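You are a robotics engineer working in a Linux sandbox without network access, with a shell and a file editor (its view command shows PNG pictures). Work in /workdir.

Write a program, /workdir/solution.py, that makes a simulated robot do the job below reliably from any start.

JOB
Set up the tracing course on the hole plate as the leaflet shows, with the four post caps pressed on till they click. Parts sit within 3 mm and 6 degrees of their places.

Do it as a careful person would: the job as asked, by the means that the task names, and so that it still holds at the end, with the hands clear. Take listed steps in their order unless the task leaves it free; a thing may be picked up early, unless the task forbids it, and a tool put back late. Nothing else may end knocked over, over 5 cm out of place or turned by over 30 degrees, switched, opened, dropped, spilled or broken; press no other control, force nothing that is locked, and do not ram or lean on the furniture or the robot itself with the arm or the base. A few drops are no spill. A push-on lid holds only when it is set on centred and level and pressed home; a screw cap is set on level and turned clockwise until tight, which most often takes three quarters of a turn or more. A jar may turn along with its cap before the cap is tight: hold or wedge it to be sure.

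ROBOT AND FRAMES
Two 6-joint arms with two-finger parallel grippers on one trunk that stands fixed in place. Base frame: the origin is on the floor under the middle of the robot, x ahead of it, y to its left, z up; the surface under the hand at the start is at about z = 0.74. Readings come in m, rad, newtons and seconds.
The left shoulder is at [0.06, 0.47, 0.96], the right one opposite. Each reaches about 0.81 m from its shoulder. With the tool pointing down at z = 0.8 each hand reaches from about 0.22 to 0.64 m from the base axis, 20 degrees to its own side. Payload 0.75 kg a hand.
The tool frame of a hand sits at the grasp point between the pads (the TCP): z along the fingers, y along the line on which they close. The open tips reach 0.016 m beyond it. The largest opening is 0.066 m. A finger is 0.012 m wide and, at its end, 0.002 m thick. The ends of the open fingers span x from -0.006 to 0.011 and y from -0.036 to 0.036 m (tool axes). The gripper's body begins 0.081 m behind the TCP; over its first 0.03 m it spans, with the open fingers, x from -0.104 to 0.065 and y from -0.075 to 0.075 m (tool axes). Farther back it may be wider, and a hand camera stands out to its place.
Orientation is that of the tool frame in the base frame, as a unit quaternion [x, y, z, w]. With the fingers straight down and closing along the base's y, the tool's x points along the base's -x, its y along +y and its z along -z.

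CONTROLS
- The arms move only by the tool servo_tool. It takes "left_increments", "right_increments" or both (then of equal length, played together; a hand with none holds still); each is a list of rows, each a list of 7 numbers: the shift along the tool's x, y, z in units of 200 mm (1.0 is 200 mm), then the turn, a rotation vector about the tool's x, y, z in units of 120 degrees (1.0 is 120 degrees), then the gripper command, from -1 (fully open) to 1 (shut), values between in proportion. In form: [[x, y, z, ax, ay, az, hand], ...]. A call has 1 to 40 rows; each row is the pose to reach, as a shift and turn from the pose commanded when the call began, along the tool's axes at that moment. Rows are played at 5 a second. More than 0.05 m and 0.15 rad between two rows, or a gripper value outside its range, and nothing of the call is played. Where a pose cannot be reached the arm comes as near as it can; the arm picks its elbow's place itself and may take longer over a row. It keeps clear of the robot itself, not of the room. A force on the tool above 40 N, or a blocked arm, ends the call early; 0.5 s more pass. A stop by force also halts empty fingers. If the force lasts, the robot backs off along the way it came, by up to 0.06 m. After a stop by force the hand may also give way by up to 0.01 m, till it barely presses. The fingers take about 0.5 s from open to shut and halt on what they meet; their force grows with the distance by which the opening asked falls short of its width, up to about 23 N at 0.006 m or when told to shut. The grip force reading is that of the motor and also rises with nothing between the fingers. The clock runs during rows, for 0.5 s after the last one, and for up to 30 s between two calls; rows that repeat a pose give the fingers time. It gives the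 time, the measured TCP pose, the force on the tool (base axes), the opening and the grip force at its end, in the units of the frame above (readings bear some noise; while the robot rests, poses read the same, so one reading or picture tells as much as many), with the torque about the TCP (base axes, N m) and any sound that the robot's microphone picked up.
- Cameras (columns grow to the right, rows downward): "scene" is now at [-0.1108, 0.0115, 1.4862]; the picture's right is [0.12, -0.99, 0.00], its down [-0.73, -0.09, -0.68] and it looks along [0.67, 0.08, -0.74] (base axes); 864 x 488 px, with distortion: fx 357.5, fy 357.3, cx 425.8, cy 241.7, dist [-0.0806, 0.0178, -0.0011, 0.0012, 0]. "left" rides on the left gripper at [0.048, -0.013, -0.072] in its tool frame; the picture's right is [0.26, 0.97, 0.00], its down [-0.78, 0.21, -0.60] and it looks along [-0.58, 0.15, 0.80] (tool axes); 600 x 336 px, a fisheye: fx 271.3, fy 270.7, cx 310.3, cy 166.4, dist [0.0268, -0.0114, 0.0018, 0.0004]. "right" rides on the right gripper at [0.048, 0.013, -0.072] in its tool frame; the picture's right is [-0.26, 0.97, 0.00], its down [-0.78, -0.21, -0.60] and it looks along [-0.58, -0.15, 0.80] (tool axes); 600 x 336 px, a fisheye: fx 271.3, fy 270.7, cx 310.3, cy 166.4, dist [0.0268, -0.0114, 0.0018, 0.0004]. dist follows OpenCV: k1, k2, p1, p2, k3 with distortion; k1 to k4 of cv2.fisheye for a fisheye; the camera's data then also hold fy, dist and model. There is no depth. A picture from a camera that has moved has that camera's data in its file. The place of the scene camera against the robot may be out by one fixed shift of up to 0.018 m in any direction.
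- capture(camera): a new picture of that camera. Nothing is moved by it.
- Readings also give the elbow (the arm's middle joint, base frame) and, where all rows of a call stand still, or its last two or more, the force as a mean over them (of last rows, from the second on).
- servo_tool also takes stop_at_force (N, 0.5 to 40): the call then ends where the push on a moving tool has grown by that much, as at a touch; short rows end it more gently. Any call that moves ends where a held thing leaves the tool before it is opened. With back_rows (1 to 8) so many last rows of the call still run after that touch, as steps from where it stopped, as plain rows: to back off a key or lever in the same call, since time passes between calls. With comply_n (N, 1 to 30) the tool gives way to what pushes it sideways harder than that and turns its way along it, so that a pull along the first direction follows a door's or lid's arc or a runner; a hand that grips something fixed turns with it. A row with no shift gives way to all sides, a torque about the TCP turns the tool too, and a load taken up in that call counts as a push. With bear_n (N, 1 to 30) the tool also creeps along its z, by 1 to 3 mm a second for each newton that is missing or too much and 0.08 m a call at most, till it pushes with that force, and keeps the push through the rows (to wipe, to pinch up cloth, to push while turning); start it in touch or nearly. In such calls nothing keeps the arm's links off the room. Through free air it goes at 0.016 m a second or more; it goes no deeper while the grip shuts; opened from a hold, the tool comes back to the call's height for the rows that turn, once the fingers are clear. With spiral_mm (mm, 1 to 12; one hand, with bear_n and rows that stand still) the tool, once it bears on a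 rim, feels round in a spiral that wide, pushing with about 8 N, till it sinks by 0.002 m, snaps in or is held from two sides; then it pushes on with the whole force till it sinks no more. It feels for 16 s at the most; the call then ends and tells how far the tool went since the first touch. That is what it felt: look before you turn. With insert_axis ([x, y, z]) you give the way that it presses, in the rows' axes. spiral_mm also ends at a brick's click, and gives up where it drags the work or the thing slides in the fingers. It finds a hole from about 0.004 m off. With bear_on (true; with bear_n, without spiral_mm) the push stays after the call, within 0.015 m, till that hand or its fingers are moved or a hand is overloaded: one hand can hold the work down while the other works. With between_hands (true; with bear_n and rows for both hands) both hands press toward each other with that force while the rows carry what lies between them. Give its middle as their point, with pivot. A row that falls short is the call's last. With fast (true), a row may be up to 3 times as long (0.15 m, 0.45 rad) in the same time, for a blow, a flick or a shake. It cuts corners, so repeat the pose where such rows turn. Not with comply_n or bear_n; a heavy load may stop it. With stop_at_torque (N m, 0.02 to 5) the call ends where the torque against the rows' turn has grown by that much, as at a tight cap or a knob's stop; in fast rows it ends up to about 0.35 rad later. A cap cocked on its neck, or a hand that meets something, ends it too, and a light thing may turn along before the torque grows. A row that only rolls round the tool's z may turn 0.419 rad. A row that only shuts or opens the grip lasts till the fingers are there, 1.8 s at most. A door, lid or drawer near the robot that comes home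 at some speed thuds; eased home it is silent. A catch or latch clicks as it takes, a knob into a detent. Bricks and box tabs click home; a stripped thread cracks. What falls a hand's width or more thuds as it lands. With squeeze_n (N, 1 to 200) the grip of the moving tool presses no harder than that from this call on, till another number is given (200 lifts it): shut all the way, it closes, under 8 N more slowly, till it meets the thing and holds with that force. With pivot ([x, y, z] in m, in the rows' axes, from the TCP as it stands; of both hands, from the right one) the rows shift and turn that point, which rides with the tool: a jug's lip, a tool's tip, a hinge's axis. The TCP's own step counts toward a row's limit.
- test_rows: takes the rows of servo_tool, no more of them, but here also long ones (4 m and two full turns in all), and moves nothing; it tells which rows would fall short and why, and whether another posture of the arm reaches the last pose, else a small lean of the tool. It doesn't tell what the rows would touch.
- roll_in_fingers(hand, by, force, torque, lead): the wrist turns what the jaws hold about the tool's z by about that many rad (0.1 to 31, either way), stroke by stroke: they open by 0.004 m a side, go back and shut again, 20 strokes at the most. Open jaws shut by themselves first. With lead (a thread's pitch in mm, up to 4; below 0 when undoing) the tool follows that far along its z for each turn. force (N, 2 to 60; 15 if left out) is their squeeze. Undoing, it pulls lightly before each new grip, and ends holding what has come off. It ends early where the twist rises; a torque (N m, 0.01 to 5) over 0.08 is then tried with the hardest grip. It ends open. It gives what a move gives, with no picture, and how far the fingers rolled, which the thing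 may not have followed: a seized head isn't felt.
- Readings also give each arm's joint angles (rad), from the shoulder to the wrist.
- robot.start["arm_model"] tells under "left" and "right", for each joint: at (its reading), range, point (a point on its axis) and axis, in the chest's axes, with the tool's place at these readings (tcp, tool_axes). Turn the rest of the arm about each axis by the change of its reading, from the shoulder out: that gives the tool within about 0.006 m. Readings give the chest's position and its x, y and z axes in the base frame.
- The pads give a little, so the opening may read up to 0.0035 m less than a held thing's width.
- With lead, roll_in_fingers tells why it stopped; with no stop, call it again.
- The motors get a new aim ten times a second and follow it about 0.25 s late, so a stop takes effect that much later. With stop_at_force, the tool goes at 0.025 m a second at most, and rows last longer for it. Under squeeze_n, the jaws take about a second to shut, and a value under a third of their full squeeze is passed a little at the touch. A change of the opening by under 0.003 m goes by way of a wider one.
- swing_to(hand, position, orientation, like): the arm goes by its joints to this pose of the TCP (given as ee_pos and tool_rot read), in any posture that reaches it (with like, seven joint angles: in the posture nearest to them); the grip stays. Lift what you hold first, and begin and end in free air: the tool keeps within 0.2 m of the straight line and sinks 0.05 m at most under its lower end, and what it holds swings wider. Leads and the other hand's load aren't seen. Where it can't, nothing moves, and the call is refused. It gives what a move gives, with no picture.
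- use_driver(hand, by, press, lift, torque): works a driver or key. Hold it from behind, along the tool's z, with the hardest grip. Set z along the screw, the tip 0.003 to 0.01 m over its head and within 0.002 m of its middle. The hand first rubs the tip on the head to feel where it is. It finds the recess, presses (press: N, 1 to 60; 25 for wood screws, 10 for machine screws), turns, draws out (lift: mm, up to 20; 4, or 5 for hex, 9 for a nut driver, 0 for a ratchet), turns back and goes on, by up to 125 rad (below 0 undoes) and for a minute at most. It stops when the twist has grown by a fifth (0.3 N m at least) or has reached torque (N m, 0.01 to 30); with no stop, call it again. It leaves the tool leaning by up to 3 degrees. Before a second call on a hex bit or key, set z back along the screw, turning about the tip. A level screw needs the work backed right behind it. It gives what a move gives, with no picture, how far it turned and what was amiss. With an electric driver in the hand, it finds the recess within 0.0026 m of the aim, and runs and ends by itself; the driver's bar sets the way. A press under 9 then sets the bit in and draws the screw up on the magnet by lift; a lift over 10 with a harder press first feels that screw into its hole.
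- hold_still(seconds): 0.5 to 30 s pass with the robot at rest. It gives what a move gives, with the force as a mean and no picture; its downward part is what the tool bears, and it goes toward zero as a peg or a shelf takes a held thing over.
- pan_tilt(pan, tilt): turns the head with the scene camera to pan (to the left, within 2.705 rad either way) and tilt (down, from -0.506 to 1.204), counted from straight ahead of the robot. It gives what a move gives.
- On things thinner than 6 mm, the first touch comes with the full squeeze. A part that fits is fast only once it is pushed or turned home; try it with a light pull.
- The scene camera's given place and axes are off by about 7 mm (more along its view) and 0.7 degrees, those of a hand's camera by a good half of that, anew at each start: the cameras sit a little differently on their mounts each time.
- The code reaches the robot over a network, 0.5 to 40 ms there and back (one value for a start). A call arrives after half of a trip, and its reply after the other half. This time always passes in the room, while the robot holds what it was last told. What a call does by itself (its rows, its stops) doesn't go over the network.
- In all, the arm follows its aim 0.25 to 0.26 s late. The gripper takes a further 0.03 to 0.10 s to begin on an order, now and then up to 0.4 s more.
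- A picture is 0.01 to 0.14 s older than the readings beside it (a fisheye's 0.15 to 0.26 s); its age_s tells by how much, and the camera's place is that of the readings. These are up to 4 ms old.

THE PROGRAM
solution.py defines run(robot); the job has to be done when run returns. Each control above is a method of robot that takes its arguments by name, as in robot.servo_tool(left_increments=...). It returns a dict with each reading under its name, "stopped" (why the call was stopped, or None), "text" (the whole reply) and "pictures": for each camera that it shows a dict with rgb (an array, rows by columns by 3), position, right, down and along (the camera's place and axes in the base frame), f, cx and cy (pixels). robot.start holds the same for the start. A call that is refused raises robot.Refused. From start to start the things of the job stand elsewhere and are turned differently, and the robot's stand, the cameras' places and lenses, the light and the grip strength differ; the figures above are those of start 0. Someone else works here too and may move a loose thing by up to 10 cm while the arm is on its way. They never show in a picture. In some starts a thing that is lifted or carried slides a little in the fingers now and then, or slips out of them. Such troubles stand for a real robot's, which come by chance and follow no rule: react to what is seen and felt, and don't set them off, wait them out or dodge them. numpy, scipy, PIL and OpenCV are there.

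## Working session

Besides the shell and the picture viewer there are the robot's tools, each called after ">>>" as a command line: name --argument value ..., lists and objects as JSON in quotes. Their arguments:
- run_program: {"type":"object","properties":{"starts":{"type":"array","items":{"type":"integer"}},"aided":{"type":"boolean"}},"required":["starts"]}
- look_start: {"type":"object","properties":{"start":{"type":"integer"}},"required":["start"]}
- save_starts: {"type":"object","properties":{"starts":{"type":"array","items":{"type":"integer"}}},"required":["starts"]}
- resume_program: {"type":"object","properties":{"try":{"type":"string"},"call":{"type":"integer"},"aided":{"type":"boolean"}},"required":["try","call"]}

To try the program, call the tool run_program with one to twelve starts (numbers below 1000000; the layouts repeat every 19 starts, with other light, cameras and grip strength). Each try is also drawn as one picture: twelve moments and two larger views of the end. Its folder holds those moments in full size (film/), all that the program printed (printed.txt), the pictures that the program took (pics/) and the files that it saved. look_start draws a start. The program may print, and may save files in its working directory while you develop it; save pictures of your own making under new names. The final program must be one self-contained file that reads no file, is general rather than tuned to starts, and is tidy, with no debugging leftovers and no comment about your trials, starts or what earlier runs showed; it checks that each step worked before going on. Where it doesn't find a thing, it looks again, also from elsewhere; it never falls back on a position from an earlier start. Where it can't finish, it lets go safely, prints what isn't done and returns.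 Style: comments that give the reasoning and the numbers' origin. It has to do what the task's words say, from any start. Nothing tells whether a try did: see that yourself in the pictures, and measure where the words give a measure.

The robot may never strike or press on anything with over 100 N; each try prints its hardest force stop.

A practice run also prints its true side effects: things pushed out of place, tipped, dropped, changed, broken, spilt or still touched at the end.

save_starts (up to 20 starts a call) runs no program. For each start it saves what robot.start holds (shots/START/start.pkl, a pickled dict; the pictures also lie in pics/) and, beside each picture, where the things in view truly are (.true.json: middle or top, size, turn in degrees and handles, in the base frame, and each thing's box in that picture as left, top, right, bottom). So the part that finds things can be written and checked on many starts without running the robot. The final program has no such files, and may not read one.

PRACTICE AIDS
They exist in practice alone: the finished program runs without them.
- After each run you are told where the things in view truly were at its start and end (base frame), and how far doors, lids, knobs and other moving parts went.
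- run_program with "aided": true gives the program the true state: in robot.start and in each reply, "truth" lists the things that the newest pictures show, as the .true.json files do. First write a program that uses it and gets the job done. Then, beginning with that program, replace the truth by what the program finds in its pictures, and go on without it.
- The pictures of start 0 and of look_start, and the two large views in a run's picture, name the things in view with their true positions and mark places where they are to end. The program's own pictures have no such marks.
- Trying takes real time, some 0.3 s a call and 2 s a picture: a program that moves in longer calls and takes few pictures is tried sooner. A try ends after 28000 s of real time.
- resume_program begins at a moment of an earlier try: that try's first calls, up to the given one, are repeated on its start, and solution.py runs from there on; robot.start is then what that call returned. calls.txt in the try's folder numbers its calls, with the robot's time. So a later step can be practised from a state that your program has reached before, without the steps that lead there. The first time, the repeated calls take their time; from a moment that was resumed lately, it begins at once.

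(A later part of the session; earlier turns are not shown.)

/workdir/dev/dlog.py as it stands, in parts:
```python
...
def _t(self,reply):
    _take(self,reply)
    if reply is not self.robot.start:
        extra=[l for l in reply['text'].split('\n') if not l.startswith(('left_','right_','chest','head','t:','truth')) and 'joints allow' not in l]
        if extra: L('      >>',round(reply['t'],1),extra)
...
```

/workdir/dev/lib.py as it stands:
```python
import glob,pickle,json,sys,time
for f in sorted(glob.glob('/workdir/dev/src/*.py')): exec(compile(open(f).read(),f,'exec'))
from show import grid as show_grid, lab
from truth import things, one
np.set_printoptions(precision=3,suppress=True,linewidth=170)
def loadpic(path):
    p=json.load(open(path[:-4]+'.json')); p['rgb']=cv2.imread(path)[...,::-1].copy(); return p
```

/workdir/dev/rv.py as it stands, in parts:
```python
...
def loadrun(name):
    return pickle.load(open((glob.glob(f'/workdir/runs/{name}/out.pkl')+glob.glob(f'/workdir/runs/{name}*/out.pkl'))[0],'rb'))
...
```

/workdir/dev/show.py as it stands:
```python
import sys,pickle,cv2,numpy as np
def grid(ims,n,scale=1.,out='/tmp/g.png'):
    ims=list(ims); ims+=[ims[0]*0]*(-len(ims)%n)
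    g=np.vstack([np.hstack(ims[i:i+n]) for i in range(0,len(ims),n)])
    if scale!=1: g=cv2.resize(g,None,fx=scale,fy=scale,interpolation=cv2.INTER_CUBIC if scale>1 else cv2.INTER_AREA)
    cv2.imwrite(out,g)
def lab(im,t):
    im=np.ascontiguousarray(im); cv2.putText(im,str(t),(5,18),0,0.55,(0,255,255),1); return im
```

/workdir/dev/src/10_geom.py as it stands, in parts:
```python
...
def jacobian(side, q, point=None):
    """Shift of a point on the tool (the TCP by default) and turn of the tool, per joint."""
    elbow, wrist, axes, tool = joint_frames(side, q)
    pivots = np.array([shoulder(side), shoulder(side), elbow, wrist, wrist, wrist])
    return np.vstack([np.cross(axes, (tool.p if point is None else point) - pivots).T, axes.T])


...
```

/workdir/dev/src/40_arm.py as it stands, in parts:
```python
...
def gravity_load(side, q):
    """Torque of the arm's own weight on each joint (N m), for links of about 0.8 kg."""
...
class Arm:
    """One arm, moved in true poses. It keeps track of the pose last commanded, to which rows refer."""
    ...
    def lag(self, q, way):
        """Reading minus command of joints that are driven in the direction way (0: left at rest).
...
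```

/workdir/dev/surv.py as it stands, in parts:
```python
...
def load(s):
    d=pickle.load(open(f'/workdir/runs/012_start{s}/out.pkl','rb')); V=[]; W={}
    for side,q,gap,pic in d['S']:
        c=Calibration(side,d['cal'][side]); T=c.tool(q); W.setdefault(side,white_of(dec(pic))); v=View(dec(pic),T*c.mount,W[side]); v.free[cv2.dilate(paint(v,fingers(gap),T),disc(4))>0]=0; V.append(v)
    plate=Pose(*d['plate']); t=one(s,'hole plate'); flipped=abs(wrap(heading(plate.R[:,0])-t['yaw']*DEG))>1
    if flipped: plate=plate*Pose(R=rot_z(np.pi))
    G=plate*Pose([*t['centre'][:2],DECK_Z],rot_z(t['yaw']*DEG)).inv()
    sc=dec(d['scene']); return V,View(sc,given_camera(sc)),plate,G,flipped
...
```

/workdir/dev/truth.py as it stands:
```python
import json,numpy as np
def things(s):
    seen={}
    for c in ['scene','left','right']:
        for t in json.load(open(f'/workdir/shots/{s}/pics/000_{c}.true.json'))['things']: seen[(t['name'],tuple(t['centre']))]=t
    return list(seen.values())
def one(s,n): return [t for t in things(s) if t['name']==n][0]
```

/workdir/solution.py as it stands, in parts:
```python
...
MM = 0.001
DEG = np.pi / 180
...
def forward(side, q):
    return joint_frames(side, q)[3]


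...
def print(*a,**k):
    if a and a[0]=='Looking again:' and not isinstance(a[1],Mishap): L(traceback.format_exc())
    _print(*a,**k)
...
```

```bash
cd /workdir/dev; cat > /tmp/a.py <<'EOF'
import sys; sys.path.insert(0,'/workdir/dev')
from lib import *
import itertools
np.set_printoptions(precision=2,suppress=True,linewidth=200)
out=pickle.load(open('/workdir/runs/019_start0/exp.pkl','rb'))
for tag,g in itertools.groupby(out,key=lambda r:r[0]):
    g=list(g); P=np.array([forward('right',r[2]*DEG).p-forward('right',r[1]*DEG).p for r in g])/MM
    e=np.array([r[2]-r[1] for r in g])
    print(tag,'d2 xyz',(P[2:]-P[:-2]).std(0),'joint',(e[2:]-e[:-2]).std(0),'t %.2f'%np.mean([r[3] for r in g]))
out=pickle.load(open('/workdir/runs/018_start0/exp.pkl','rb'))
for tag,g in itertools.groupby(out,key=lambda r:r[0]):
    g=list(g); P=np.array([forward('right',r[2]*DEG).p-forward('right',r[1]*DEG).p for r in g])/MM
    e=np.array([r[2]-r[1] for r in g])
    print(tag,'d2 xyz',(P[2:]-P[:-2]).std(0),'joint',(e[2:]-e[:-2]).std(0))
EOF
python3 /tmp/a.py; tail -18 /workdir/runs/018_start0/solution.py
```

```text
(5, 5, 'plain') d2 xyz [0.59 0.58 2.84] joint [0.02 0.11 0.58 0.13 0.45 0.22] t 0.77
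(5, 5, 'fast') d2 xyz [0.71 0.48 2.83] joint [0.01 0.05 0.59 0.07 0.53 0.18] t 0.72
(5, 5, 'comply') d2 xyz [0.56 0.43 1.27] joint [0.02 0.05 0.32 0.13 0.41 0.27] t 0.74
(5, 5, 'force') d2 xyz [0.55 0.56 1.68] joint [0.01 0.04 0.36 0.15 0.35 0.15] t 0.74
(5, 5, 'swing') d2 xyz [0.72 0.33 1.38] joint [0.01 0.04 0.33 0.12 0.4  0.21] t 0.78
(0, 1, 'plain') d2 xyz [1.45 0.93 3.75] joint [0.13 0.1  0.83 0.16 0.59 0.06] t 0.73
(0, 1, 'fast') d2 xyz [1.48 1.24 3.54] joint [0.18 0.04 0.69 0.13 0.6  0.04] t 0.77
(0, 1, 'comply') d2 xyz [0.61 0.51 1.4 ] joint [0.05 0.02 0.27 0.02 0.35 0.01] t 0.74
(0, 1, 'force') d2 xyz [1.58 0.95 4.67] joint [0.17 0.11 1.03 0.22 0.72 0.08] t 0.96
(0, 1, 'swing') d2 xyz [0.82 0.85 2.43] joint [0.11 0.05 0.55 0.18 0.59 0.08] t 0.74
(1, 1.5, 'plain') d2 xyz [0.68 0.81 2.54] joint [0.01 0.29 0.73 0.11 0.63 0.02] t 0.71
(1, 1.5, 'fast') d2 xyz [0.53 0.44 2.2 ] joint [0.01 0.31 0.78 0.06 0.68 0.07] t 0.76
(1, 1.5, 'comply') d2 xyz [0.75 0.73 1.59] joint [0.01 0.13 0.32 0.07 0.5  0.01] t 0.73
(1, 1.5, 'force') d2 xyz [1.17 1.24 2.72] joint [0.01 0.27 0.9  0.12 0.52 0.01] t 1.17
(1, 1.5, 'swing') d2 xyz [0.44 0.41 1.11] joint [0.01 0.14 0.29 0.09 0.33 0.01] t 0.75
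(4, 0.3, 'plain') d2 xyz [0.42 0.4  2.19] joint [0.01 0.04 0.44 0.01 0.29 0.02] t 0.73
(4, 0.3, 'fast') d2 xyz [0.08 0.11 0.95] joint [0.01 0.02 0.21 0.02 0.19 0.01] t 0.72
(4, 0.3, 'comply') d2 xyz [0.04 0.03 0.1 ] joint [0.01 0.01 0.01 0.03 0.01 0.01] t 0.71
(4, 0.3, 'force') d2 xyz [0.46 0.49 1.62] joint [0.01 0.03 0.3  0.02 0.2  0.02] t 0.73
(4, 0.3, 'swing') d2 xyz [0.26 0.21 0.58] joint [0.01 0.01 0.11 0.01 0.06 0.02] t 0.72
(0, 0.003) d2 xyz [0.08 0.09 0.03] joint [0.   0.02 0.04 0.01 0.03 0.02]
(0, 0.01) d2 xyz [0.25 0.21 0.43] joint [0.01 0.05 0.17 0.   0.17 0.01]
(0, 0.03) d2 xyz [0.28 0.23 1.4 ] joint [0.01 0.04 0.28 0.01 0.19 0.03]
(0, 0.1) d2 xyz [0.2  0.19 0.75] joint [0.01 0.04 0.18 0.01 0.19 0.02]
(0, 0.3) d2 xyz [0.39 0.48 2.11] joint [0.01 0.04 0.44 0.01 0.36 0.05]
(0, 1) d2 xyz [1.03 1.07 3.07] joint [0.11 0.04 0.61 0.1  0.41 0.05]
(5, 0.03) d2 xyz [0.15 0.1  0.57] joint [0.01 0.01 0.12 0.02 0.09 0.01]
(5, 0.1) d2 xyz [0.17 0.11 0.57] joint [0.01 0.02 0.12 0.01 0.13 0.01]
(5, 0.3) d2 xyz [0.26 0.22 0.43] joint [0.01 0.03 0.1  0.01 0.15 0.01]
(5, 1) d2 xyz [0.55 0.64 1.54] joint [0.01 0.03 0.34 0.13 0.42 0.16]
(5, 5) d2 xyz [0.58 0.47 2.03] joint [0.01 0.05 0.42 0.11 0.41 0.27]
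('bear', 0.3) d2 xyz [0.08 0.12 0.34] joint [0.01 0.02 0.08 0.01 0.06 0.01]
('fast', 0.3) d2 xyz [0.25 0.22 0.61] joint [0.01 0.02 0.14 0.01 0.13 0.01]
('swing', 0.0) d2 xyz [0.1  0.08 0.34] joint [0.01 0.02 0.08 0.   0.07 0.  ]
    a.travel(forward('right',q0),0.87)
    c=inverse('right',a.commanded)
    for j,sizes in ((0,(0.003,0.01,0.03,0.1,0.3,1)),(5,(0.03,0.1,0.3,1,5))):
        for size in sizes:
            for k in range(20):
                c=c+np.eye(6)[j]*size*DEG*(-1)**k
                a.drive([forward('right',c)]*1)
                out.append(((j,size),c/DEG,a.q/DEG))
    for tag,kw in (('bear',dict(comply_n=30)),('fast',dict(fast=True))):
        for k in range(20):
            c=c+np.eye(6)[0]*0.3*DEG*(-1)**k
            a.drive([forward('right',c)],**kw); out.append(((tag,0.3),c/DEG,a.q/DEG))
    for k in range(20):
        c=c+np.eye(6)[0]*0.3*DEG*(-1)**k; pose=forward('right',c)
        a.take(robot.swing_to(hand='right',position=pose.p.tolist(),like=np.insert(c,2,0).tolist(),orientation=Rotation.from_matrix(pose.R).as_quat().tolist())); a.commanded=pose
        out.append((('swing',a.reply['t']//1000),c/DEG,a.q/DEG))
    print(a.reply['text'])
    pickle.dump(out,open('exp.pkl','wb'))
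```

```bash
cd /workdir/dev; cat > /tmp/a.py <<'EOF'
import numpy as np
np.set_printoptions(precision=2,suppress=True,linewidth=200)
R=np.load('/tmp/R.npy')
m=np.nonzero((R[:,0]<0.6)&(R[:,1]<0.25))[0]
for i in m[:26]: r=R[i]; print(int(r[-1]),'%.2f'%r[18],r[:2],'dc',r[8:14],'dq',r[2:8],'prev',R[i-1,:2])
EOF
python3 /tmp/a.py
```

```text
0 1.27 [0.41 0.13] dc [ 0.    0.01  0.    0.08 -0.11 -0.11] dq [-0.02  0.09 -0.03  0.   -0.41 -0.01] prev [2.33 1.08]
0 1.28 [0.4  0.13] dc [-0.    0.   -0.    0.15  0.03 -0.04] dq [ 0.02 -0.02  0.28 -0.02 -0.1  -0.02] prev [0.7  0.85]
0 0.73 [0.4  0.12] dc [ 0.    0.    0.    0.03  0.11 -0.06] dq [ 0.01  0.01  0.01 -0.03  0.06 -0.56] prev [0.95 0.28]
0 0.69 [0.59 0.17] dc [ 0.    0.    0.   -0.06  0.17  0.04] dq [-0.    0.01  0.01 -0.   -0.   -0.  ] prev [0.68 0.2 ]
0 0.69 [0.52 0.15] dc [ 0.    0.    0.   -0.03  0.15  0.03] dq [ 0.    0.09 -0.3  -0.01  0.79 -0.02] prev [0.59 0.17]
0 1.51 [0.44 0.2 ] dc [-0.    0.   -0.   -0.11 -0.1  -0.08] dq [ 0.04  0.03 -0.04 -0.6  -0.01 -0.  ] prev [0.9 0.3]
0 0.98 [0.39 0.11] dc [ 0.    0.    0.    0.07  0.09 -0.01] dq [-0.02  0.01  0.01  0.45  0.42 -0.49] prev [1.02 0.31]
0 1.88 [0.47 0.16] dc [ 0.   -0.    0.   -0.49  0.01  0.55] dq [ 0.02 -0.    0.01 -1.21 -0.43  1.47] prev [1.06 0.6 ]
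0 1.88 [0.56 0.18] dc [-0.    0.04  0.    0.68 -0.08 -0.61] dq [-0.1   0.22  0.04  1.6   0.14 -1.55] prev [0.8 0.8]
0 1.88 [0.54 0.2 ] dc [-0.    0.03  0.    0.19 -0.19 -0.29] dq [ 0.01  0.04  0.03  0.31 -0.61 -0.65] prev [0.97 0.31]
0 1.56 [0.45 0.13] dc [-0.   -0.    0.   -0.16  0.04  0.13] dq [-0.   -0.01  0.01 -0.    0.04  0.21] prev [0.46 0.87]
0 1.56 [0.5 0.2] dc [ 0.    0.    0.   -0.19  0.03 -0.01] dq [ 0.15 -0.   -0.   -0.41  0.02 -0.02] prev [0.42 1.04]
0 1.97 [0.52 0.15] dc [-0.    0.03  0.   -0.21 -0.15  0.23] dq [ 0.03  0.19 -0.02  0.01 -0.04  0.01] prev [1.06 0.92]
0 2.02 [0.39 0.21] dc [ 0.    0.    0.    0.22 -0.04 -0.02] dq [-0.09  0.01 -0.01  0.42  0.01 -0.1 ] prev [2.22 0.67]
1 1.64 [0.53 0.18] dc [-0.    0.    0.    0.17  0.13 -0.05] dq [ 0.03  0.06 -0.09  0.3   0.63 -0.29] prev [0.88 1.17]
1 1.32 [0.52 0.19] dc [ 0.    0.01  0.    0.2   0.11 -0.06] dq [ 0.01  0.25  0.    0.28  0.42 -0.4 ] prev [2.8 0.9]
1 0.97 [0.39 0.17] dc [-0.    0.04  0.   -0.16 -0.05  0.14] dq [ 0.01  0.14 -0.08 -0.39  0.11  0.55] prev [0.9  0.42]
1 1.09 [0.42 0.12] dc [ 0.    0.    0.    0.02  0.12 -0.  ] dq [-0.02 -0.01  0.02 -0.01  0.03 -0.  ] prev [1.3  1.09]
1 1.89 [0.39 0.12] dc [-0.    0.01  0.    0.18  0.   -0.12] dq [ 0.    0.01  0.01 -0.    0.   -0.  ] prev [1.07 0.32]
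1 1.89 [0.41 0.12] dc [ 0.    0.01  0.    0.19 -0.03 -0.13] dq [-0.01  0.01  0.01 -0.   -0.   -0.  ] prev [0.39 0.12]
1 1.72 [0.5  0.15] dc [-0.    0.   -0.    0.24 -0.03 -0.22] dq [ 0.    0.09  0.01 -0.03 -0.25  0.  ] prev [2.26 0.66]
1 0.83 [0.52 0.16] dc [ 0.    0.    0.    0.12  0.11 -0.11] dq [-0.02 -0.01  0.01  0.11  0.01 -0.38] prev [1.21 0.35]
3 1.47 [0.5  0.16] dc [-0.    0.02  0.   -0.04 -0.17 -0.01] dq [ 0.01  0.01  0.02 -0.69 -0.31  0.87] prev [1.71 1.5 ]
3 1.62 [0.43 0.2 ] dc [0.   0.01 0.   0.18 0.04 0.01] dq [-0.06  0.02  0.02  0.92  0.   -0.5 ] prev [1.79 0.56]
3 1.02 [0.44 0.13] dc [ 0.    0.    0.   -0.1   0.08  0.01] dq [ 0.01  0.03 -0.07 -0.    0.03 -0.12] prev [0.87 1.01]
3 1.02 [0.59 0.17] dc [-0.   -0.    0.   -0.09  0.15  0.  ] dq [ 0.07 -0.09  0.13 -0.3   0.3   0.39] prev [0.61 0.96]
```

```bash
cd /workdir/dev; cat > /tmp/a.py <<'EOF'
import sys; sys.path.insert(0,'/workdir/dev')
from rv import *
import collections
np.set_printoptions(precision=2,suppress=True,linewidth=200)
by=collections.defaultdict(list); first=[]
for name in ['020_start%d'%s for s in (0,1,3,5,6,8,16)]:
    N=loadrun(name)['nudges']; k=0; prev=None
    for n in N:
        new=prev is None or prev[0]!=n[0] or abs(prev[3][0]-n[3][0])>1e-6 or n[1]!='settle' or prev[1]!='settle'
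        k=0 if new else k+1
        if n[1]=='settle':
            A=Arm.__new__(Arm); A.side=n[0]; ex=(n[2]-n[3]-A.lag(n[2],n[4]))/DEG
            if k==0: first.append(np.r_[n[6]/MM,-n[5][:3]/MM,ex,n[2][2],int(name[9:])+100*(n[0]=='left')])
            elif n[6]<2*MM: by[min(k,6)].append(np.r_[(n[2]-prev[2]-n[3]+prev[3])/DEG,(n[5][2]-prev[5][2]-n[6])/MM,n[4][2],ex])
        prev=n
F=np.array(first); print('first: drop',F[:,0].mean(),F[:,0].std(),'pos',F[:,1:4].mean(0),F[:,1:4].std(0),'extra lag',F[:,4:10].mean(0),F[:,4:10].std(0))
for s in np.unique(F[:,-1]): m=F[:,-1]==s; print(s,m.sum(),'drop %.1f %.1f'%(F[m,0].mean(),F[m,0].std()),F[m,4:10].mean(0),F[m,4:10].std(0))
for k in sorted(by):
    r=np.array(by[k]); print(k,len(r),'dq-dc',r[:,1:3].mean(0),r[:,1:3].std(0),'zover %.2f %.2f'%(r[:,6].mean(),r[:,6].std()),'elbow by way',[r[r[:,7]==w,2].mean().round(2) for w in (-1,1)],'extra',r[:,8:].mean(0))
EOF
python3 /tmp/a.py 2>&1 | grep -v Warn
```

```text
first: drop 5.442497096402593 1.7698440898044578 pos [-0.37 -0.11 -0.77] [1.   0.94 1.73] extra lag [-0.    0.02  0.06 -0.05 -0.26 -0.02] [0.09 0.26 0.38 0.35 0.29 0.38]
0.0 47 drop 5.2 1.4 [ 0.01  0.04  0.09 -0.05 -0.18 -0.03] [0.08 0.25 0.45 0.52 0.29 0.5 ]
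1.0 72 drop 5.6 2.3 [-0.04  0.02 -0.01 -0.05 -0.22 -0.07] [0.07 0.28 0.36 0.37 0.36 0.36]
3.0 51 drop 5.6 1.6 [-0.03 -0.01  0.07 -0.09 -0.24 -0.04] [0.09 0.22 0.33 0.31 0.3  0.41]
5.0 48 drop 5.6 1.4 [-0.01  0.07 -0.06  0.05 -0.24 -0.01] [0.06 0.19 0.26 0.27 0.24 0.32]
6.0 56 drop 5.8 1.2 [ 0.04 -0.03  0.11  0.01 -0.29  0.01] [0.13 0.19 0.28 0.3  0.28 0.34]
8.0 74 drop 5.1 1.8 [-0.02  0.1   0.01 -0.14 -0.29  0.06] [0.07 0.25 0.36 0.43 0.29 0.52]
16.0 62 drop 5.4 1.4 [ 0.    0.06  0.05  0.01 -0.24  0.  ] [0.07 0.16 0.26 0.29 0.21 0.31]
100.0 17 drop 4.4 1.9 [ 0.06  0.02  0.24  0.04 -0.34  0.08] [0.12 0.36 0.6  0.23 0.24 0.27]
101.0 18 drop 5.9 1.4 [ 0.06 -0.11  0.14 -0.06 -0.29 -0.15] [0.11 0.2  0.4  0.3  0.29 0.25]
103.0 17 drop 5.6 3.9 [ 0.03 -0.15  0.34 -0.02 -0.42 -0.09] [0.1  0.67 0.96 0.4  0.54 0.46]
105.0 19 drop 5.8 0.9 [ 0.03 -0.03  0.17 -0.03 -0.34  0.03] [0.08 0.15 0.18 0.23 0.21 0.29]
106.0 13 drop 5.4 0.9 [ 0.    0.1   0.01 -0.13 -0.04 -0.08] [0.07 0.21 0.27 0.25 0.31 0.31]
108.0 27 drop 4.7 1.7 [ 0.    0.08  0.14 -0.1  -0.29 -0.01] [0.07 0.26 0.38 0.23 0.26 0.24]
116.0 47 drop 5.8 1.5 [-0.02 -0.08  0.06 -0.12 -0.26 -0.02] [0.07 0.19 0.21 0.34 0.19 0.27]
1 481 dq-dc [ 0.1  -0.01] [0.14 0.19] zover 0.92 1.31 elbow by way [np.float64(-0.05), np.float64(0.0)] extra [ 0.    0.13  0.06 -0.02 -0.2  -0.04]
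2 465 dq-dc [0.04 0.01] [0.1 0.2] zover 0.45 0.98 elbow by way [np.float64(-0.04), np.float64(0.01)] extra [ 0.    0.16  0.06 -0.01 -0.17 -0.03]
3 436 dq-dc [ 0.03 -0.  ] [0.09 0.21] zover 0.37 1.18 elbow by way [np.float64(-0.07), np.float64(0.01)] extra [ 0.    0.19  0.07 -0.02 -0.2  -0.06]
4 400 dq-dc [ 0.02 -0.  ] [0.07 0.17] zover 0.22 1.03 elbow by way [np.float64(0.02), np.float64(-0.0)] extra [-0.    0.2   0.09 -0.02 -0.22 -0.07]
5 363 dq-dc [0.01 0.  ] [0.08 0.23] zover 0.24 1.23 elbow by way [np.float64(-0.08), np.float64(0.01)] extra [-0.01  0.21  0.07 -0.03 -0.21 -0.05]
6 751 dq-dc [ 0.01 -0.  ] [0.08 0.18] zover 0.02 1.66 elbow by way [np.float64(0.03), np.float64(-0.0)] extra [ 0.02  0.18  0.08  0.   -0.21 -0.05]
```

```bash
cd /workdir/dev; cat > /tmp/a.py <<'EOF'
import sys; sys.path.insert(0,'/workdir/dev')
from rv import *
np.set_printoptions(precision=2,suppress=True,linewidth=200)
G=[]
for name in ['020_start%d'%s for s in (0,1,3,5,6,8,16)]:
    N=loadrun(name)['nudges']; prev=None
    for n in N:
        new=prev is None or prev[0]!=n[0] or abs(prev[3][0]-n[3][0])>1e-6 or prev[1]!='settle'
        if n[1]=='settle':
            if new: G.append([])
            A=Arm.__new__(Arm); A.side=n[0]; ex=(n[2]-n[3]-A.lag(n[2],n[4]))/DEG; J=jacobian(n[0],n[2])
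            G[-1].append(np.r_[ex,(J[:2,3:]@ex[3:])*DEG/MM,gravity_load(n[0],n[2]),n[4],n[2]])
        prev=n
G=[np.array(g) for g in G if len(g)>=5]; print(len(G))
w=np.sqrt(np.mean([g[:,:8].var(0,ddof=1) for g in G],0)); M=np.array([g.mean(0) for g in G]); n=np.mean([len(g) for g in G])
print('within',w,'between',np.sqrt(np.maximum(M[:,:8].var(0)-w**2/n,0)),'mean',M[:,:8].mean(0))
for k in (1,2,3): print('autocorr',k,np.array([np.mean([np.mean((g[k:,j]-M[:,j].mean())*(g[:-k,j]-M[:,j].mean())) for g in G])/np.concatenate(G)[:,j].var() for j in range(3,8)]))
A=np.concatenate(G)
for j in (3,4,5): print(j,'load,way,const',np.linalg.lstsq(np.c_[A[:,8+j],A[:,14+j],np.ones(len(A))],A[:,j],rcond=None)[0],'load range',A[:,8+j].min().round(2),A[:,8+j].max().round(2))
for lo,hi in ((.4,.65),(.65,.8),(.8,1.1),(1.1,1.5),(1.5,2.5)):
    g=[x for x in G if lo<x[0,22]<hi]; print(lo,hi,len(g),np.sqrt(np.mean([x[:,:8].var(0,ddof=1) for x in g],0)),np.concatenate(g)[:,:6].mean(0))
EOF
python3 /tmp/a.py 2>&1 | grep -v Warn; grep -h "thread aim\|press aim" /workdir/runs/020_start0/log.txt | cut -c7-220 | head -50
```

```text
411
within [0.07 0.16 0.2  0.31 0.25 0.33 0.72 0.64] between [0.11 0.31 0.32 0.25 0.19 0.14 0.59 0.71] mean [-0.    0.14  0.07 -0.03 -0.21 -0.05  0.53  0.16]
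autocorr 1 [0.61 0.55 0.2  0.61 0.66]
autocorr 2 [0.37 0.36 0.24 0.39 0.53]
autocorr 3 [0.36 0.33 0.11 0.33 0.54]
3 load,way,const [ 0.28 -0.1  -0.03] load range -0.53 0.61
4 load,way,const [-0.33 -0.05 -0.17] load range -0.5 0.65
5 load,way,const [ 0.    0.08 -0.04] load range -0.0 0.0
0.4 0.65 29 [0.07 0.33 0.52 0.17 0.38 0.22 0.92 0.98] [ 0.    0.37  0.04 -0.02 -0.29 -0.01]
0.65 0.8 54 [0.03 0.16 0.24 0.19 0.29 0.26 0.72 0.71] [-0.01  0.28  0.02 -0.02 -0.23 -0.05]
0.8 1.1 75 [0.12 0.18 0.19 0.31 0.24 0.22 0.85 0.66] [-0.01  0.13  0.03 -0.1  -0.18 -0.02]
1.1 1.5 101 [0.03 0.1  0.09 0.25 0.22 0.28 0.62 0.56] [ 0.    0.14  0.16 -0.03 -0.2  -0.06]
1.5 2.5 150 [0.07 0.12 0.08 0.4  0.21 0.42 0.66 0.55] [ 0.02  0.03  0.07  0.01 -0.21 -0.05]
thread aim [0. 0. 8.] got [-0.9 -0.3  8.2] sink 14.0 rot [-0.6 -0.1 -0. ] F [-1 -1  2] 0.3,-1.0,2.4|-1 0.0,-0.6,0.8|0 -0.2,-0.9,0.2|0
press aim [-0.9 -0.3 -2.5] got [-0.9 -0.7  2. ] sink 14.0 rot [-0.8  0.1  0.1] F [-3 -5 12] 0.1,-0.6,4.6|0 0.4,-0.3,4.5|4 0.4,-0.3,4.5|8
thread aim [0. 0. 8.] got [-0.3 -0.1  8. ] sink 14.0 rot [-0.2 -0.7 -0.1] F [ 0 -1  4] -0.3,-0.8,2.0|-0 -0.1,-0.4,1.4|1 -0.1,-0.3,-0.0|2
press aim [-0.3 -0.1 -2.5] got [-0.6 -0.2  1.9] sink 14.0 rot [-0.1 -0.2  0.1] F [-10 -11  13] 0.0,-0.0,4.4|1 0.2,0.1,4.4|1 0.2,0.0,4.3|3 -0.0,-0.2,4.4|6
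thread aim [0. 0. 8.] got [ 0.4 -0.3 12. ] sink 14.0 rot [-0.3  0.2  0.2] F [-5 -7  9] 0.6,-0.0,4.3|2 0.5,0.0,4.0|5
thread aim [-0.9  0.6  8. ] got [-0.7 -0.3  8.1] sink 14.0 rot [ 0.3 -0.   0.6] F [1 2 6] 1.3,0.8,4.8|2 1.8,0.7,4.5|4 0.8,-0.6,0.1|4
press aim [-0.7 -0.3 -2.5] got [-0.  -0.4  0.3] sink 14.0 rot [ 0.4 -0.3  0.5] F [-2 -4  8] 0.3,0.3,2.9|3 0.5,0.4,2.8|6
thread aim [0. 0. 8.] got [-1.4  0.1  8.4] sink 14.0 rot [0.7 0.5 0.2] F [-3 -5  2] -0.9,-1.0,2.8|0 -1.0,-1.0,0.4|1
press aim [-1.4  0.1 -2.5] got [-1.4 -0.   1. ] sink 14.0 rot [ 0.8  0.8 -0. ] F [-5 -7 10] -0.1,-0.0,6.8|3 0.0,-0.1,3.6|4 0.1,-0.0,3.5|6
thread aim [0. 0. 8.] got [-0.5  0.1  4.5] sink 14.0 rot [0.4 0.8 0.1] F [3 3 3] 0.6,1.8,7.8|3 -0.6,-0.1,4.1|4 -0.3,-0.5,0.6|3 -0.4,-0.3,-3.5|4
press aim [-0.5  0.1 -2.5] got [ 0.4 -0.  -0.4] sink 14.0 rot [0.4 0.6 0. ] F [ 6  4 11] 0.2,0.1,2.3|4 0.7,0.6,2.1|8
thread aim [0. 0. 8.] got [ 2.3 -0.3 14.3] sink 14.0 rot [ 0.2 -0.8 -0.1] F [-4 -6  6] 1.2,1.0,6.4|2 1.6,1.4,6.4|3 1.7,1.6,6.3|5
thread aim [-0.3  0.   8. ] got [-1.3  0.2  3.9] sink 14.0 rot [-0.2  0.2  0. ] F [-4 -5  2] -0.1,0.3,4.7|2 -0.7,-0.4,1.6|4 -0.8,-0.7,-4.1|4
press aim [-1.3  0.2 -2.5] got [-0.1 -0.2  0.3] sink 14.0 rot [-0.3 -0.  -0.1] F [0 0 8] 0.7,0.7,2.8|4 1.0,0.8,2.8|7
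thread aim [0. 0. 8.] got [-0.7  0.2  3.7] sink 14.0 rot [0.1 0.6 0.3] F [-4 -6  3] -0.1,0.8,4.8|3 -0.6,-0.2,1.2|4 -0.6,-0.4,-4.3|4
press aim [-0.7  0.2 -2.5] got [-0.6  0.3  0. ] sink 14.0 rot [0.2 0.7 0.4] F [ 0 -2  9] -0.1,0.1,2.6|5 -0.0,0.1,2.5|9
thread aim [0. 0. 8.] got [-0.4  0.2  8.1] sink 14.0 rot [ 0.3 -0.4  0.2] F [1 2 3] 0.4,0.5,3.8|3 -0.4,-0.1,0.1|4
press aim [-0.4  0.2 -2.5] got [ 0.1 -0.1  0. ] sink 14.0 rot [ 0.2 -0.4  0.2] F [-4 -9  8] 0.3,0.1,3.6|3 0.5,0.1,2.5|6
thread aim [ 0.  0. 22.] got [ 2.2 -1.5 27.4] sink 28.0 rot [-0.4 -0.3  0.1] F [-7  7 10] 1.9,-1.9,7.2|3 1.3,-0.8,5.9|6 2.2,-1.5,5.4|7
thread aim [ 0.  0. 22.] got [-1.7  1.2 17.9] sink 28.0 rot [0.5 1.3 0.2] F [-4  5  1] 0.4,-0.4,2.0|2 0.7,-0.2,1.8|3 -1.7,1.2,-4.1|2
press aim [-1.7  1.1 -2.5] got [-0.8  0.8 -1.3] sink 28.0 rot [1.2 1.4 0.1] F [-2  5  9] -0.0,0.1,15.1|3 -0.8,0.6,8.9|3 -0.7,0.6,3.9|1 -0.2,-0.1,2.7|3 0.5,-0.2,1.5|7 0.9,-0.3,1.2|10
thread aim [ 0.  0. 22.] got [-0.7  0.3 21.5] sink 28.0 rot [-0.   0.4  0.3] F [-3  4  0] 
thread aim [-0.  -0.9 22. ] got [-1.4  0.9 13.8] sink 28.0 rot [-0.5 -0.4 -0.5] F [  7 -11  -3] 
press aim [-1.   0.9 -2.5] got [ 0.3 -2.8 11.5] sink 28.0 rot [-1.5 -0.6 -0.8] F [-8 13  0] 3.5,-5.3,24.4|2 -0.8,-0.1,12.8|2 1.3,-3.6,14.0|5
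thread aim [ 0.  0. 14.] got [-1.1 -1.  13.2] sink 20.0 rot [-0.5  1.2  0. ] F [-4  5  1] -0.4,0.8,1.1|-0 -0.2,0.7,1.1|0 -1.0,1.1,-0.8|0
press aim [-0.9 -0.2 -2.5] got [-0.2  0.3 -0.5] sink 20.0 rot [-0.5  1.3  0.6] F [ 3 -3 12] -1.4,1.6,9.6|-0 -0.1,0.1,6.4|1 0.5,-0.5,2.3|3 0.5,-0.7,2.0|6
press aim [ 0.   0.  -2.5] got [ 1.2 -0.6  0.9] sink 0.0 rot [-0.   0.1 -0.1] F [ 2 -3  8] 0.2,-1.2,3.5|2 0.1,-1.3,3.4|6
thread aim [ 0.  0. 14.] got [-1.5 -0.8  9.3] sink 20.0 rot [-0.7  1.5  0.1] F [-11 -11   0] 0.6,0.6,4.1|2 -0.2,-0.1,2.2|5 -1.1,-1.3,-4.7|1
press aim [-1.5 -0.8 -2.5] got [ 0.1 -0.7 -1.1] sink 20.0 rot [-0.7  1.4 -0. ] F [-6 -7  9] -0.6,-1.1,7.1|1 -0.1,-1.1,3.6|5 0.1,-0.2,2.0|7 1.3,0.6,1.4|8
thread aim [ 0.  0. 14.] got [-0.3  1.2  9.4] sink 20.0 rot [0.4 0.8 0.2] F [-6  6  2] 0.9,-0.9,3.9|2 1.7,-1.0,2.4|4 -0.1,1.2,-4.6|3
press aim [-0.3  1.2 -2.5] got [ 0.6  0.7 -1.2] sink 20.0 rot [0.6 1.  0.1] F [-9  7  7] 2.6,-2.2,8.9|5 0.4,0.1,1.7|3 0.8,-0.5,1.3|6
thread aim [0. 0. 5.] got [ 0.4 -0.   5. ] sink 11.0 rot [ 0.1  0.9 -0. ] F [0 0 2] 1.7,1.6,5.0|2 0.6,0.4,1.5|2 0.4,0.1,0.0|5
press aim [ 0.4 -0.  -8. ] got [ 1.7 -0.6  0.1] sink 11.0 rot [0. 1. 0.] F [-6 -6  3] 1.4,-0.1,8.1|1
press aim [ 0.   0.  -2.5] got [ 1.1 -0.7 -0.1] sink 0.0 rot [-0.3 -0.2 -0.1] F [-2 -2  8] 1.6,1.0,3.3|3 1.1,0.6,2.4|8
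thread aim [0. 0. 5.] got [-0.2  0.6  4.3] sink 11.0 rot [0.1 0.7 0. ] F [-2  1  2] 1.0,-0.5,2.3|1 0.0,0.6,-0.7|0
press aim [-0.2  0.6 -8. ] got [0.3 0.3 0.2] sink 11.0 rot [ 0.   0.6 -0.1] F [ 2 -2  5] 0.9,-1.0,11.7|2 0.1,-0.0,9.1|3 0.3,-0.3,8.2|6
thread aim [0. 0. 5.] got [ 0.7 -0.3  1.8] sink 11.0 rot [0.1 0.5 0.2] F [-2 -2  3] 0.8,0.0,4.5|1 1.6,0.8,2.0|2 0.7,0.3,-3.2|3
press aim [ 0.7 -0.3 -8. ] got [ 1.2 -1.7  0.5] sink 11.0 rot [-0.   0.6  0.2] F [-6 -8  8] 1.4,-0.5,8.5|4
press aim [ 0.   0.  -2.5] got [ 1.5 -0.3 -0.5] sink 0.0 rot [-0.3 -0.3  0.2] F [-2 -4 12] 0.8,1.1,2.1|2 1.0,1.2,2.0|8
thread aim [0. 0. 5.] got [-1.6  0.3  4. ] sink 11.0 rot [0.6 1.2 0.1] F [-4  7  1] -0.3,0.8,0.9|0 -0.1,-0.2,1.3|1 -0.8,1.4,-1.0|0
press aim [-1.6  0.3 -8. ] got [-0.9  0.2  0.6] sink 11.0 rot [ 0.8  1.2 -0.1] F [-2  2  5] -0.1,-0.1,9.9|2 0.4,-0.6,8.6|4
```

```bash
cd /workdir/runs; awk '/post at|stage post/{f=1} f' 020_start2/log.txt | grep -v "plate (\|plate None" | cut -c1-210 | sed 's/settle rot \[[^]]*\].* \([^ ]*\)$/settle \1/' | head -90
```

```text
t=564 stage post right tilt 15 pad [ 0.  0. 33.] cost 0.1 from [ 572 -200  748] to [413 -82 748] q [ 25  49  66  11  53 -41] [48 38 88 -2 39  7] open [32. 32.]
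    #96 spot [-0.7  0.2 -0.1] [0. 0. 0.] 0.55
      settle -0.3,-0.4,-4.2|0
    #97 spot [-0.3  1.  -0.8] [0. 0. 0.] 0.62
      settle -0.6,0.1,-1.4|-0
    #98 spot [-0.   0.2 -0.3] [0. 0. 0.] 0.61
    #99 inhand [ 0.6  0.8 -0.4] [0.4 0.6 0. ] 0.59 gap 16.3
      settle 0.1,-0.3,-3.0|-0
    #100 inhand [-0.2  0.2 -0.1] [0.2 0.1 0. ] 0.54 gap 16.3
    #100 seat [-0.4  0.6  0. ] holes 0 nb [-0.4  0.6  0. ]
      settle -0.8,0.2,-2.3|-0
      thread aim [0. 0. 8.] got [-0.6 -0.   7.8] sink 14.0 rot [ 0.2  0.5 -0.2] F [-2  0  2] -0.5,-0.1,3.5|1 -0.4,-0.4,-0.2|1
      press aim [-0.6 -0.  -2.5] got [-0.4 -0.1 -0.4] sink 14.0 rot [ 0.2  0.6 -0.2] F [-3 -5 11] -0.1,0.1,4.7|1 0.0,0.2,2.1|3 0.2,0.1,2.1|8
    #101 seat [ 0.1  0.1 -0.1] holes 6 nb [0.2 0.1 0.2]
    #101 check [ 0.1 -0.1 -0.7] [-0.   0.2  0. ] 0.47
t=445 post at B4 left tilt 20 pad [ 0.  0. 33.] cost 0.1 from [413 -82 748] to [552  62 748] q [57 63 39  0 58  0] [40 58 50 -1 52  4] open [32. 32.]
    #102 spot [-0.6 -1.   0.1] [0. 0. 0.] 0.41
!! MISHAP the post is not where it was
survey #119 plate [484.8   9.7 762. ] -96.9 front 0.288 back 0.620 boards [([442.2, 272.2], 2), ([493.3, -275.7], 1)]
    arch c [478, 274, 769]; wave c [533, 276, 766]; zigzag [424, 272, 766]; cap [415, -353, 761]; cap [414, -303, 761]; cap [412, -202, 762]; cap [413, -252, 761]; post [575, -300, 744]; post [573, -250, 748]; 
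t=663 post at B4 left tilt 20 pad [ 0.  0. 33.] cost 0.9 from [354 234 748] to [552  62 748] q [ 43  17 129 -27  17  47] [40 58 50 -1 52  4] open [32. 32.]
    #119 spot [-1.1 -0.5  0. ] [0. 0. 0.] 0.38
!! MISHAP the post is not where it was
survey #136 plate [485.2  10.2 762. ] -97.0 front 0.288 back 0.620 boards [([442.1, 272.1], 2), ([493.4, -275.2], 1)]
    arch c [478, 273, 768]; wave c [534, 276, 767]; cap [416, -352, 761]; cap [414, -302, 761]; cap [414, -202, 761]; cap [414, -252, 761]; post [575, -300, 745]; post [574, -251, 747]; post [575, -350, 746]; r
t=760 stage post right tilt 15 pad [ 0.  0. 33.] cost 0.1 from [ 574 -251  748] to [414 -82 748] q [ 20  46  73  13  51 -47] [48 38 88 -2 39  7] open [32. 32.]
    #136 spot [-1.9  1.3 -0.2] [0. 0. 0.] 0.60
      settle -0.8,-0.2,-4.7|-0
    #137 spot [-0.2  1.  -1.1] [0. 0. 0.] 0.61
      settle 0.2,0.1,-2.1|-0
    #138 spot [ 0.  -0.  -0.1] [0. 0. 0.] 0.60
      settle 0.2,-0.7,-5.1|-0
    #139 spot [ 0.   0.4 -0.3] [0. 0. 0.] 0.61
      settle 0.6,-0.4,-4.6|0
    #140 spot [-0.  -0.3 -0.1] [0. 0. 0.] 0.60
!! MISHAP the post is not between the fingers
survey #157 plate [485.3  10.3 762. ] -97.0 front 0.288 back 0.764 boards [([441.9, 272.2], 2), ([493.1, -275.3], 1)]
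    arch c [478, 274, 769]; wave c [532, 276, 769]; cap [415, -352, 761]; cap [414, -301, 762]; cap [413, -202, 761]; cap [414, -251, 761]; post [574, -300, 746]; post [573, -249, 746]; post [574, -350, 746]; r
t=883 stage post right tilt 30 pad [ 0.  0. 33.] cost 0.3 from [ 573 -249  748] to [414 -82 748] q [ 28  39  90 -31  27  53] [ 49  33 102 -11  15  16] open [32. 32.]
    #157 spot [-0.7  1.  -0.2] [0. 0. 0.] 0.55
    #158 spot [-0.1  0.4 -0.7] [0. 0. 0.] 0.65
    #159 inhand [1.6 0.9 0.9] [ 0.6  0.6 -0. ] 0.60 gap 16.2
      >> 934.3 ['stops so far: 1, the hardest at 40 N', 'stopped in row 1 (right hand): the force on the tool passed its limit at 40 N (the readings are from after the stop); the commanded pose is now the measu
!! MISHAP the right arm was stopped: stopped in row 1 (right hand): the force on the tool passed its limit at 40 N (the readings are from after the stop); the commanded pose is now the measured one
      >> 935.1 ['stops so far: 1, the hardest at 40 N']
      >> 937.2 ['stops so far: 1, the hardest at 40 N']
      >> 939.3 ['stops so far: 1, the hardest at 40 N']
      >> 942.1 ['stops so far: 1, the hardest at 40 N']
      >> 942.8 ['stops so far: 1, the hardest at 40 N']
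      >> 943.6 ['stops so far: 1, the hardest at 40 N']
      >> 944.3 ['stops so far: 1, the hardest at 40 N']
      >> 945.1 ['stops so far: 1, the hardest at 40 N']
      >> 945.9 ['stops so far: 1, the hardest at 40 N']
      >> 946.7 ['stops so far: 1, the hardest at 40 N']
      >> 947.4 ['stops so far: 1, the hardest at 40 N']
      settle -0.7,-0.1,-
      >> 948.2 ['stops so far: 1, the hardest at 40 N']
      >> 949.0 ['stops so far: 1, the hardest at 40 N']
      >> 949.7 ['stops so far: 1, the hardest at 40 N']
      >> 950.5 ['stops so far: 1, the hardest at 40 N']
      >> 951.2 ['stops so far: 1, the hardest at 40 N']
      >> 952.0 ['stops so far: 1, the hardest at 40 N']
      >> 952.9 ['stops so far: 1, the hardest at 40 N']
      >> 953.6 ['stops so far: 1, the hardest at 40 N']
      put_back aim [   2.8 -229.7   -3.4] got [   4.8 -229.5   31.4] sink 14.0 rot [ -0.1   1.6 -42.9] F [-6 -3  9] 0.4,0.2,74.1|1 -0.8,0.0,66.5|0 0.2,1.3,61.8|1 -1.4,-0.1,53.0|-1 -1.8,-0.3,45.7|-1 -1.2,0.3,39.
      >> 954.4 ['stops so far: 1, the hardest at 40 N']
      >> 956.2 ['stops so far: 1, the hardest at 40 N']
      >> 957.6 ['stops so far: 1, the hardest at 40 N']
      >> 958.3 ['stops so far: 1, the hardest at 40 N']
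      >> 961.7 ['stops so far: 1, the hardest at 40 N']
      >> 962.5 ['stops so far: 1, the hardest at 40 N']
      >> 966.3 ['stops so far: 1, the hardest at 40 N']
      >> 967.3 ['stops so far: 1, the hardest at 40 N']
      >> 969.0 ['stops so far: 1, the hardest at 40 N']
      >> 970.0 ['stops so far: 1, the hardest at 40 N']
      >> 971.9 ['stops so far: 1, the hardest at 40 N']
      >> 972.9 ['stops so far: 1, the hardest at 40 N']
      >> 975.1 ['stops so far: 1, the hardest at 40 N']
      >> 976.2 ['stops so far: 1, the hardest at 40 N']
      >> 978.2 ['stops so far: 1, the hardest at 40 N']
      >> 979.2 ['stops so far: 1, the hardest at 40 N']
      >> 981.4 ['stops so far: 1, the hardest at 40 N']
      >> 982.4 ['stops so far: 1, the hardest at 40 N']
      >> 984.7 ['stops so far: 1, the hardest at 40 N']
      >> 985.7 ['stops so far: 1, the hardest at 40 N']
      >> 987.1 ['stops so far: 1, the hardest at 40 N']
      >> 988.2 ['stops so far: 1, the hardest at 40 N']
      >> 993.0 ['stops so far: 1, the hardest at 40 N']
      >> 993.8 ['stops so far: 1, the hardest at 40 N']
      >> 995.2 ['stops so far: 1, the hardest at 40 N']
```

View /workdir/runs/020_start2/film.png

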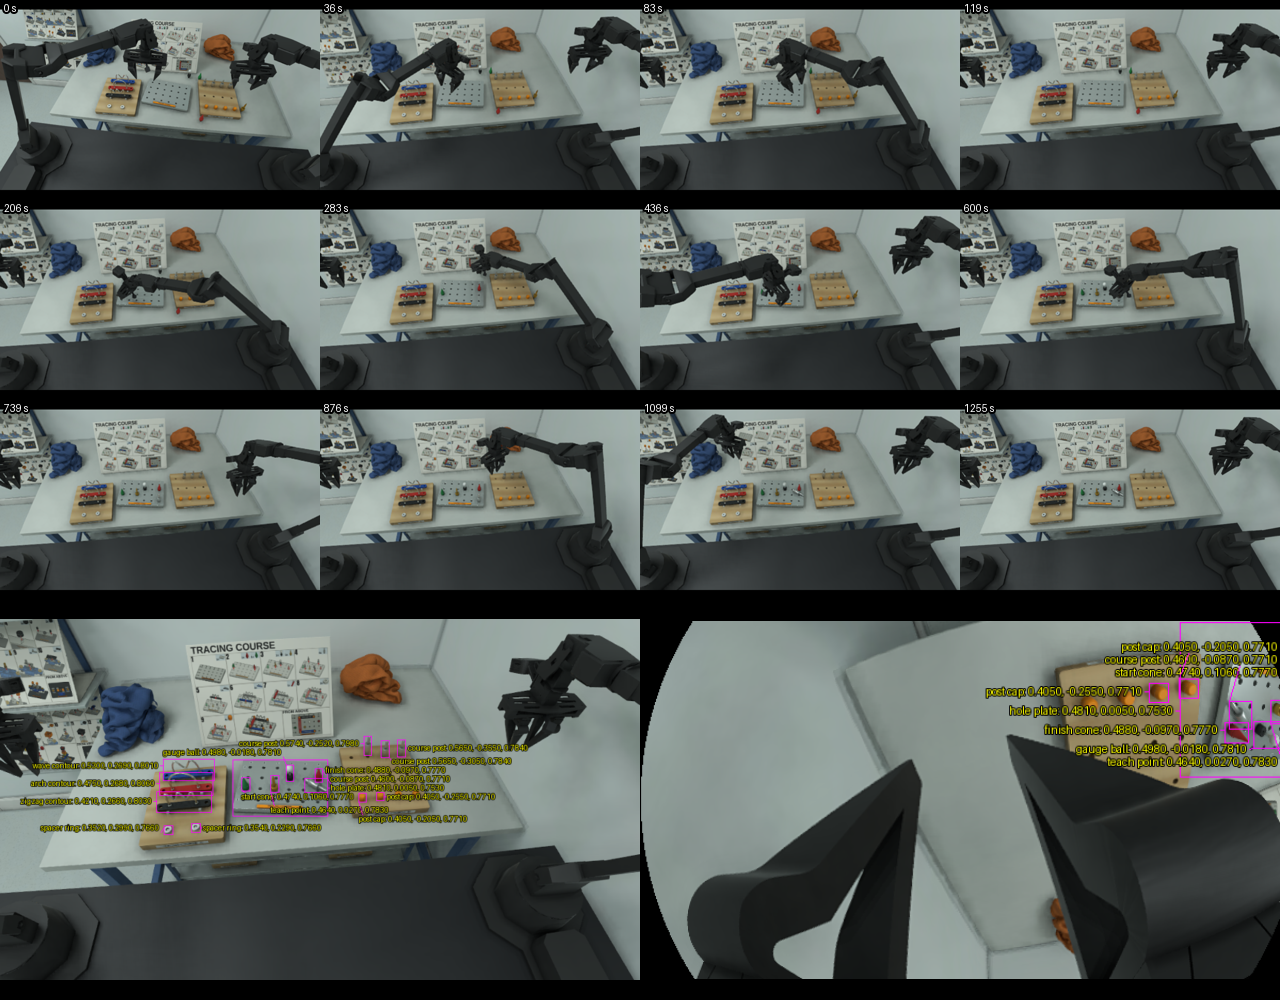

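```bash
cd /workdir/dev; sed -i "s/'joints allow' not in l\]/'joints allow' not in l and 'stops so far' not in l]/" dlog.py; python3 rv.py 020_start2 96 101 102 119 157 159 z; grep -v "stops so far" /workdir/runs/020_start2/log.txt | grep -A1 "^survey" | grep -o "post \[[^]]*\]L\?\|^survey #[0-9]*" | tr '\n' ' '; for s in 0 1 3 5 6 8 16; do echo; grep -A22 "post at\|stage post" /workdir/runs/020_start$s/log.txt | awk '/^t=/{p=($0~/post/)} p&&/spot|check/{printf "%s%s ", ($2=="check"?"c":""),$NF}' | cut -c1-250; done
```

```text
survey #32 post [575, -300, 747] post [574, -249, 746] post [572, -199, 747] post [574, -350, 747] survey #64 post [574, -300, 746] post [573, -249, 746] post [571, -198, 747] post [574, -350, 746] survey #85 post [575, -300, 745] post [573, -249, 747] post [572, -200, 747] post [575, -350, 746] survey #119 post [575, -300, 744] post [573, -250, 748] post [575, -351, 746] post [354, 234, 748] survey #136 post [575, -300, 745] post [574, -251, 747] post [575, -350, 746] post [346, 306, 762] survey #157 post [574, -300, 746] post [573, -249, 746] post [574, -350, 746] post [772, -76, 749]L survey #176 post [575, -300, 745] post [575, -350, 746] post [581, -247, 749] post [345, 301, 748] survey #198 post [575, -300, 744] post [575, -351, 746] post [582, -248, 750] post [354, 233, 748] survey #215 post [575, -300, 745] post [575, -350, 746] post [583, -247, 750] post [346, 306, 762] 
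0.57 0.63 0.63 0.63 0.63 c0.57 0.55 0.61 c0.56 0.57 0.61 0.61 0.60 0.62 0.60 0.60 c0.51 0.56 0.62 0.62 0.62 0.62 c0.54 

0.57 0.59 0.58 0.57 c0.51 0.54 0.60 c0.53 0.52 0.58 0.58 0.58 c0.51 0.50 0.59 0.58 0.57 c0.56 

0.57 0.65 0.65 c0.59 0.59 0.62 c0.58 0.60 0.65 0.64 0.63 0.63 0.58 0.60 0.61 0.59 c0.48 0.58 0.60 0.58 c0.51 

0.60 0.66 c0.50 0.57 0.62 c0.56 0.55 0.63 0.62 0.62 0.62 0.59 0.61 0.61 0.61 0.61 0.58 0.66 c0.54 0.59 0.64 0.65 c0.59 

0.56 0.60 c0.54 0.57 0.61 0.60 0.59 0.59 0.53 0.61 0.61 c0.56 0.51 0.58 0.59 c0.53 

0.58 0.65 0.65 0.65 0.65 0.56 0.59 0.59 c0.43 0.42 0.57 0.56 c0.53 0.58 0.62 c0.58 0.58 0.65 0.64 0.60 0.55 0.56 0.56 0.56 0.67 0.62 0.61 0.61 0.61 c0.48 

0.59 0.67 0.67 0.67 0.67 0.60 0.66 0.67 c0.59 0.59 0.64 c0.59 0.58 0.64 c0.55 0.59 0.61 0.60 0.61 0.60 0.67 0.61 c0.54 
```

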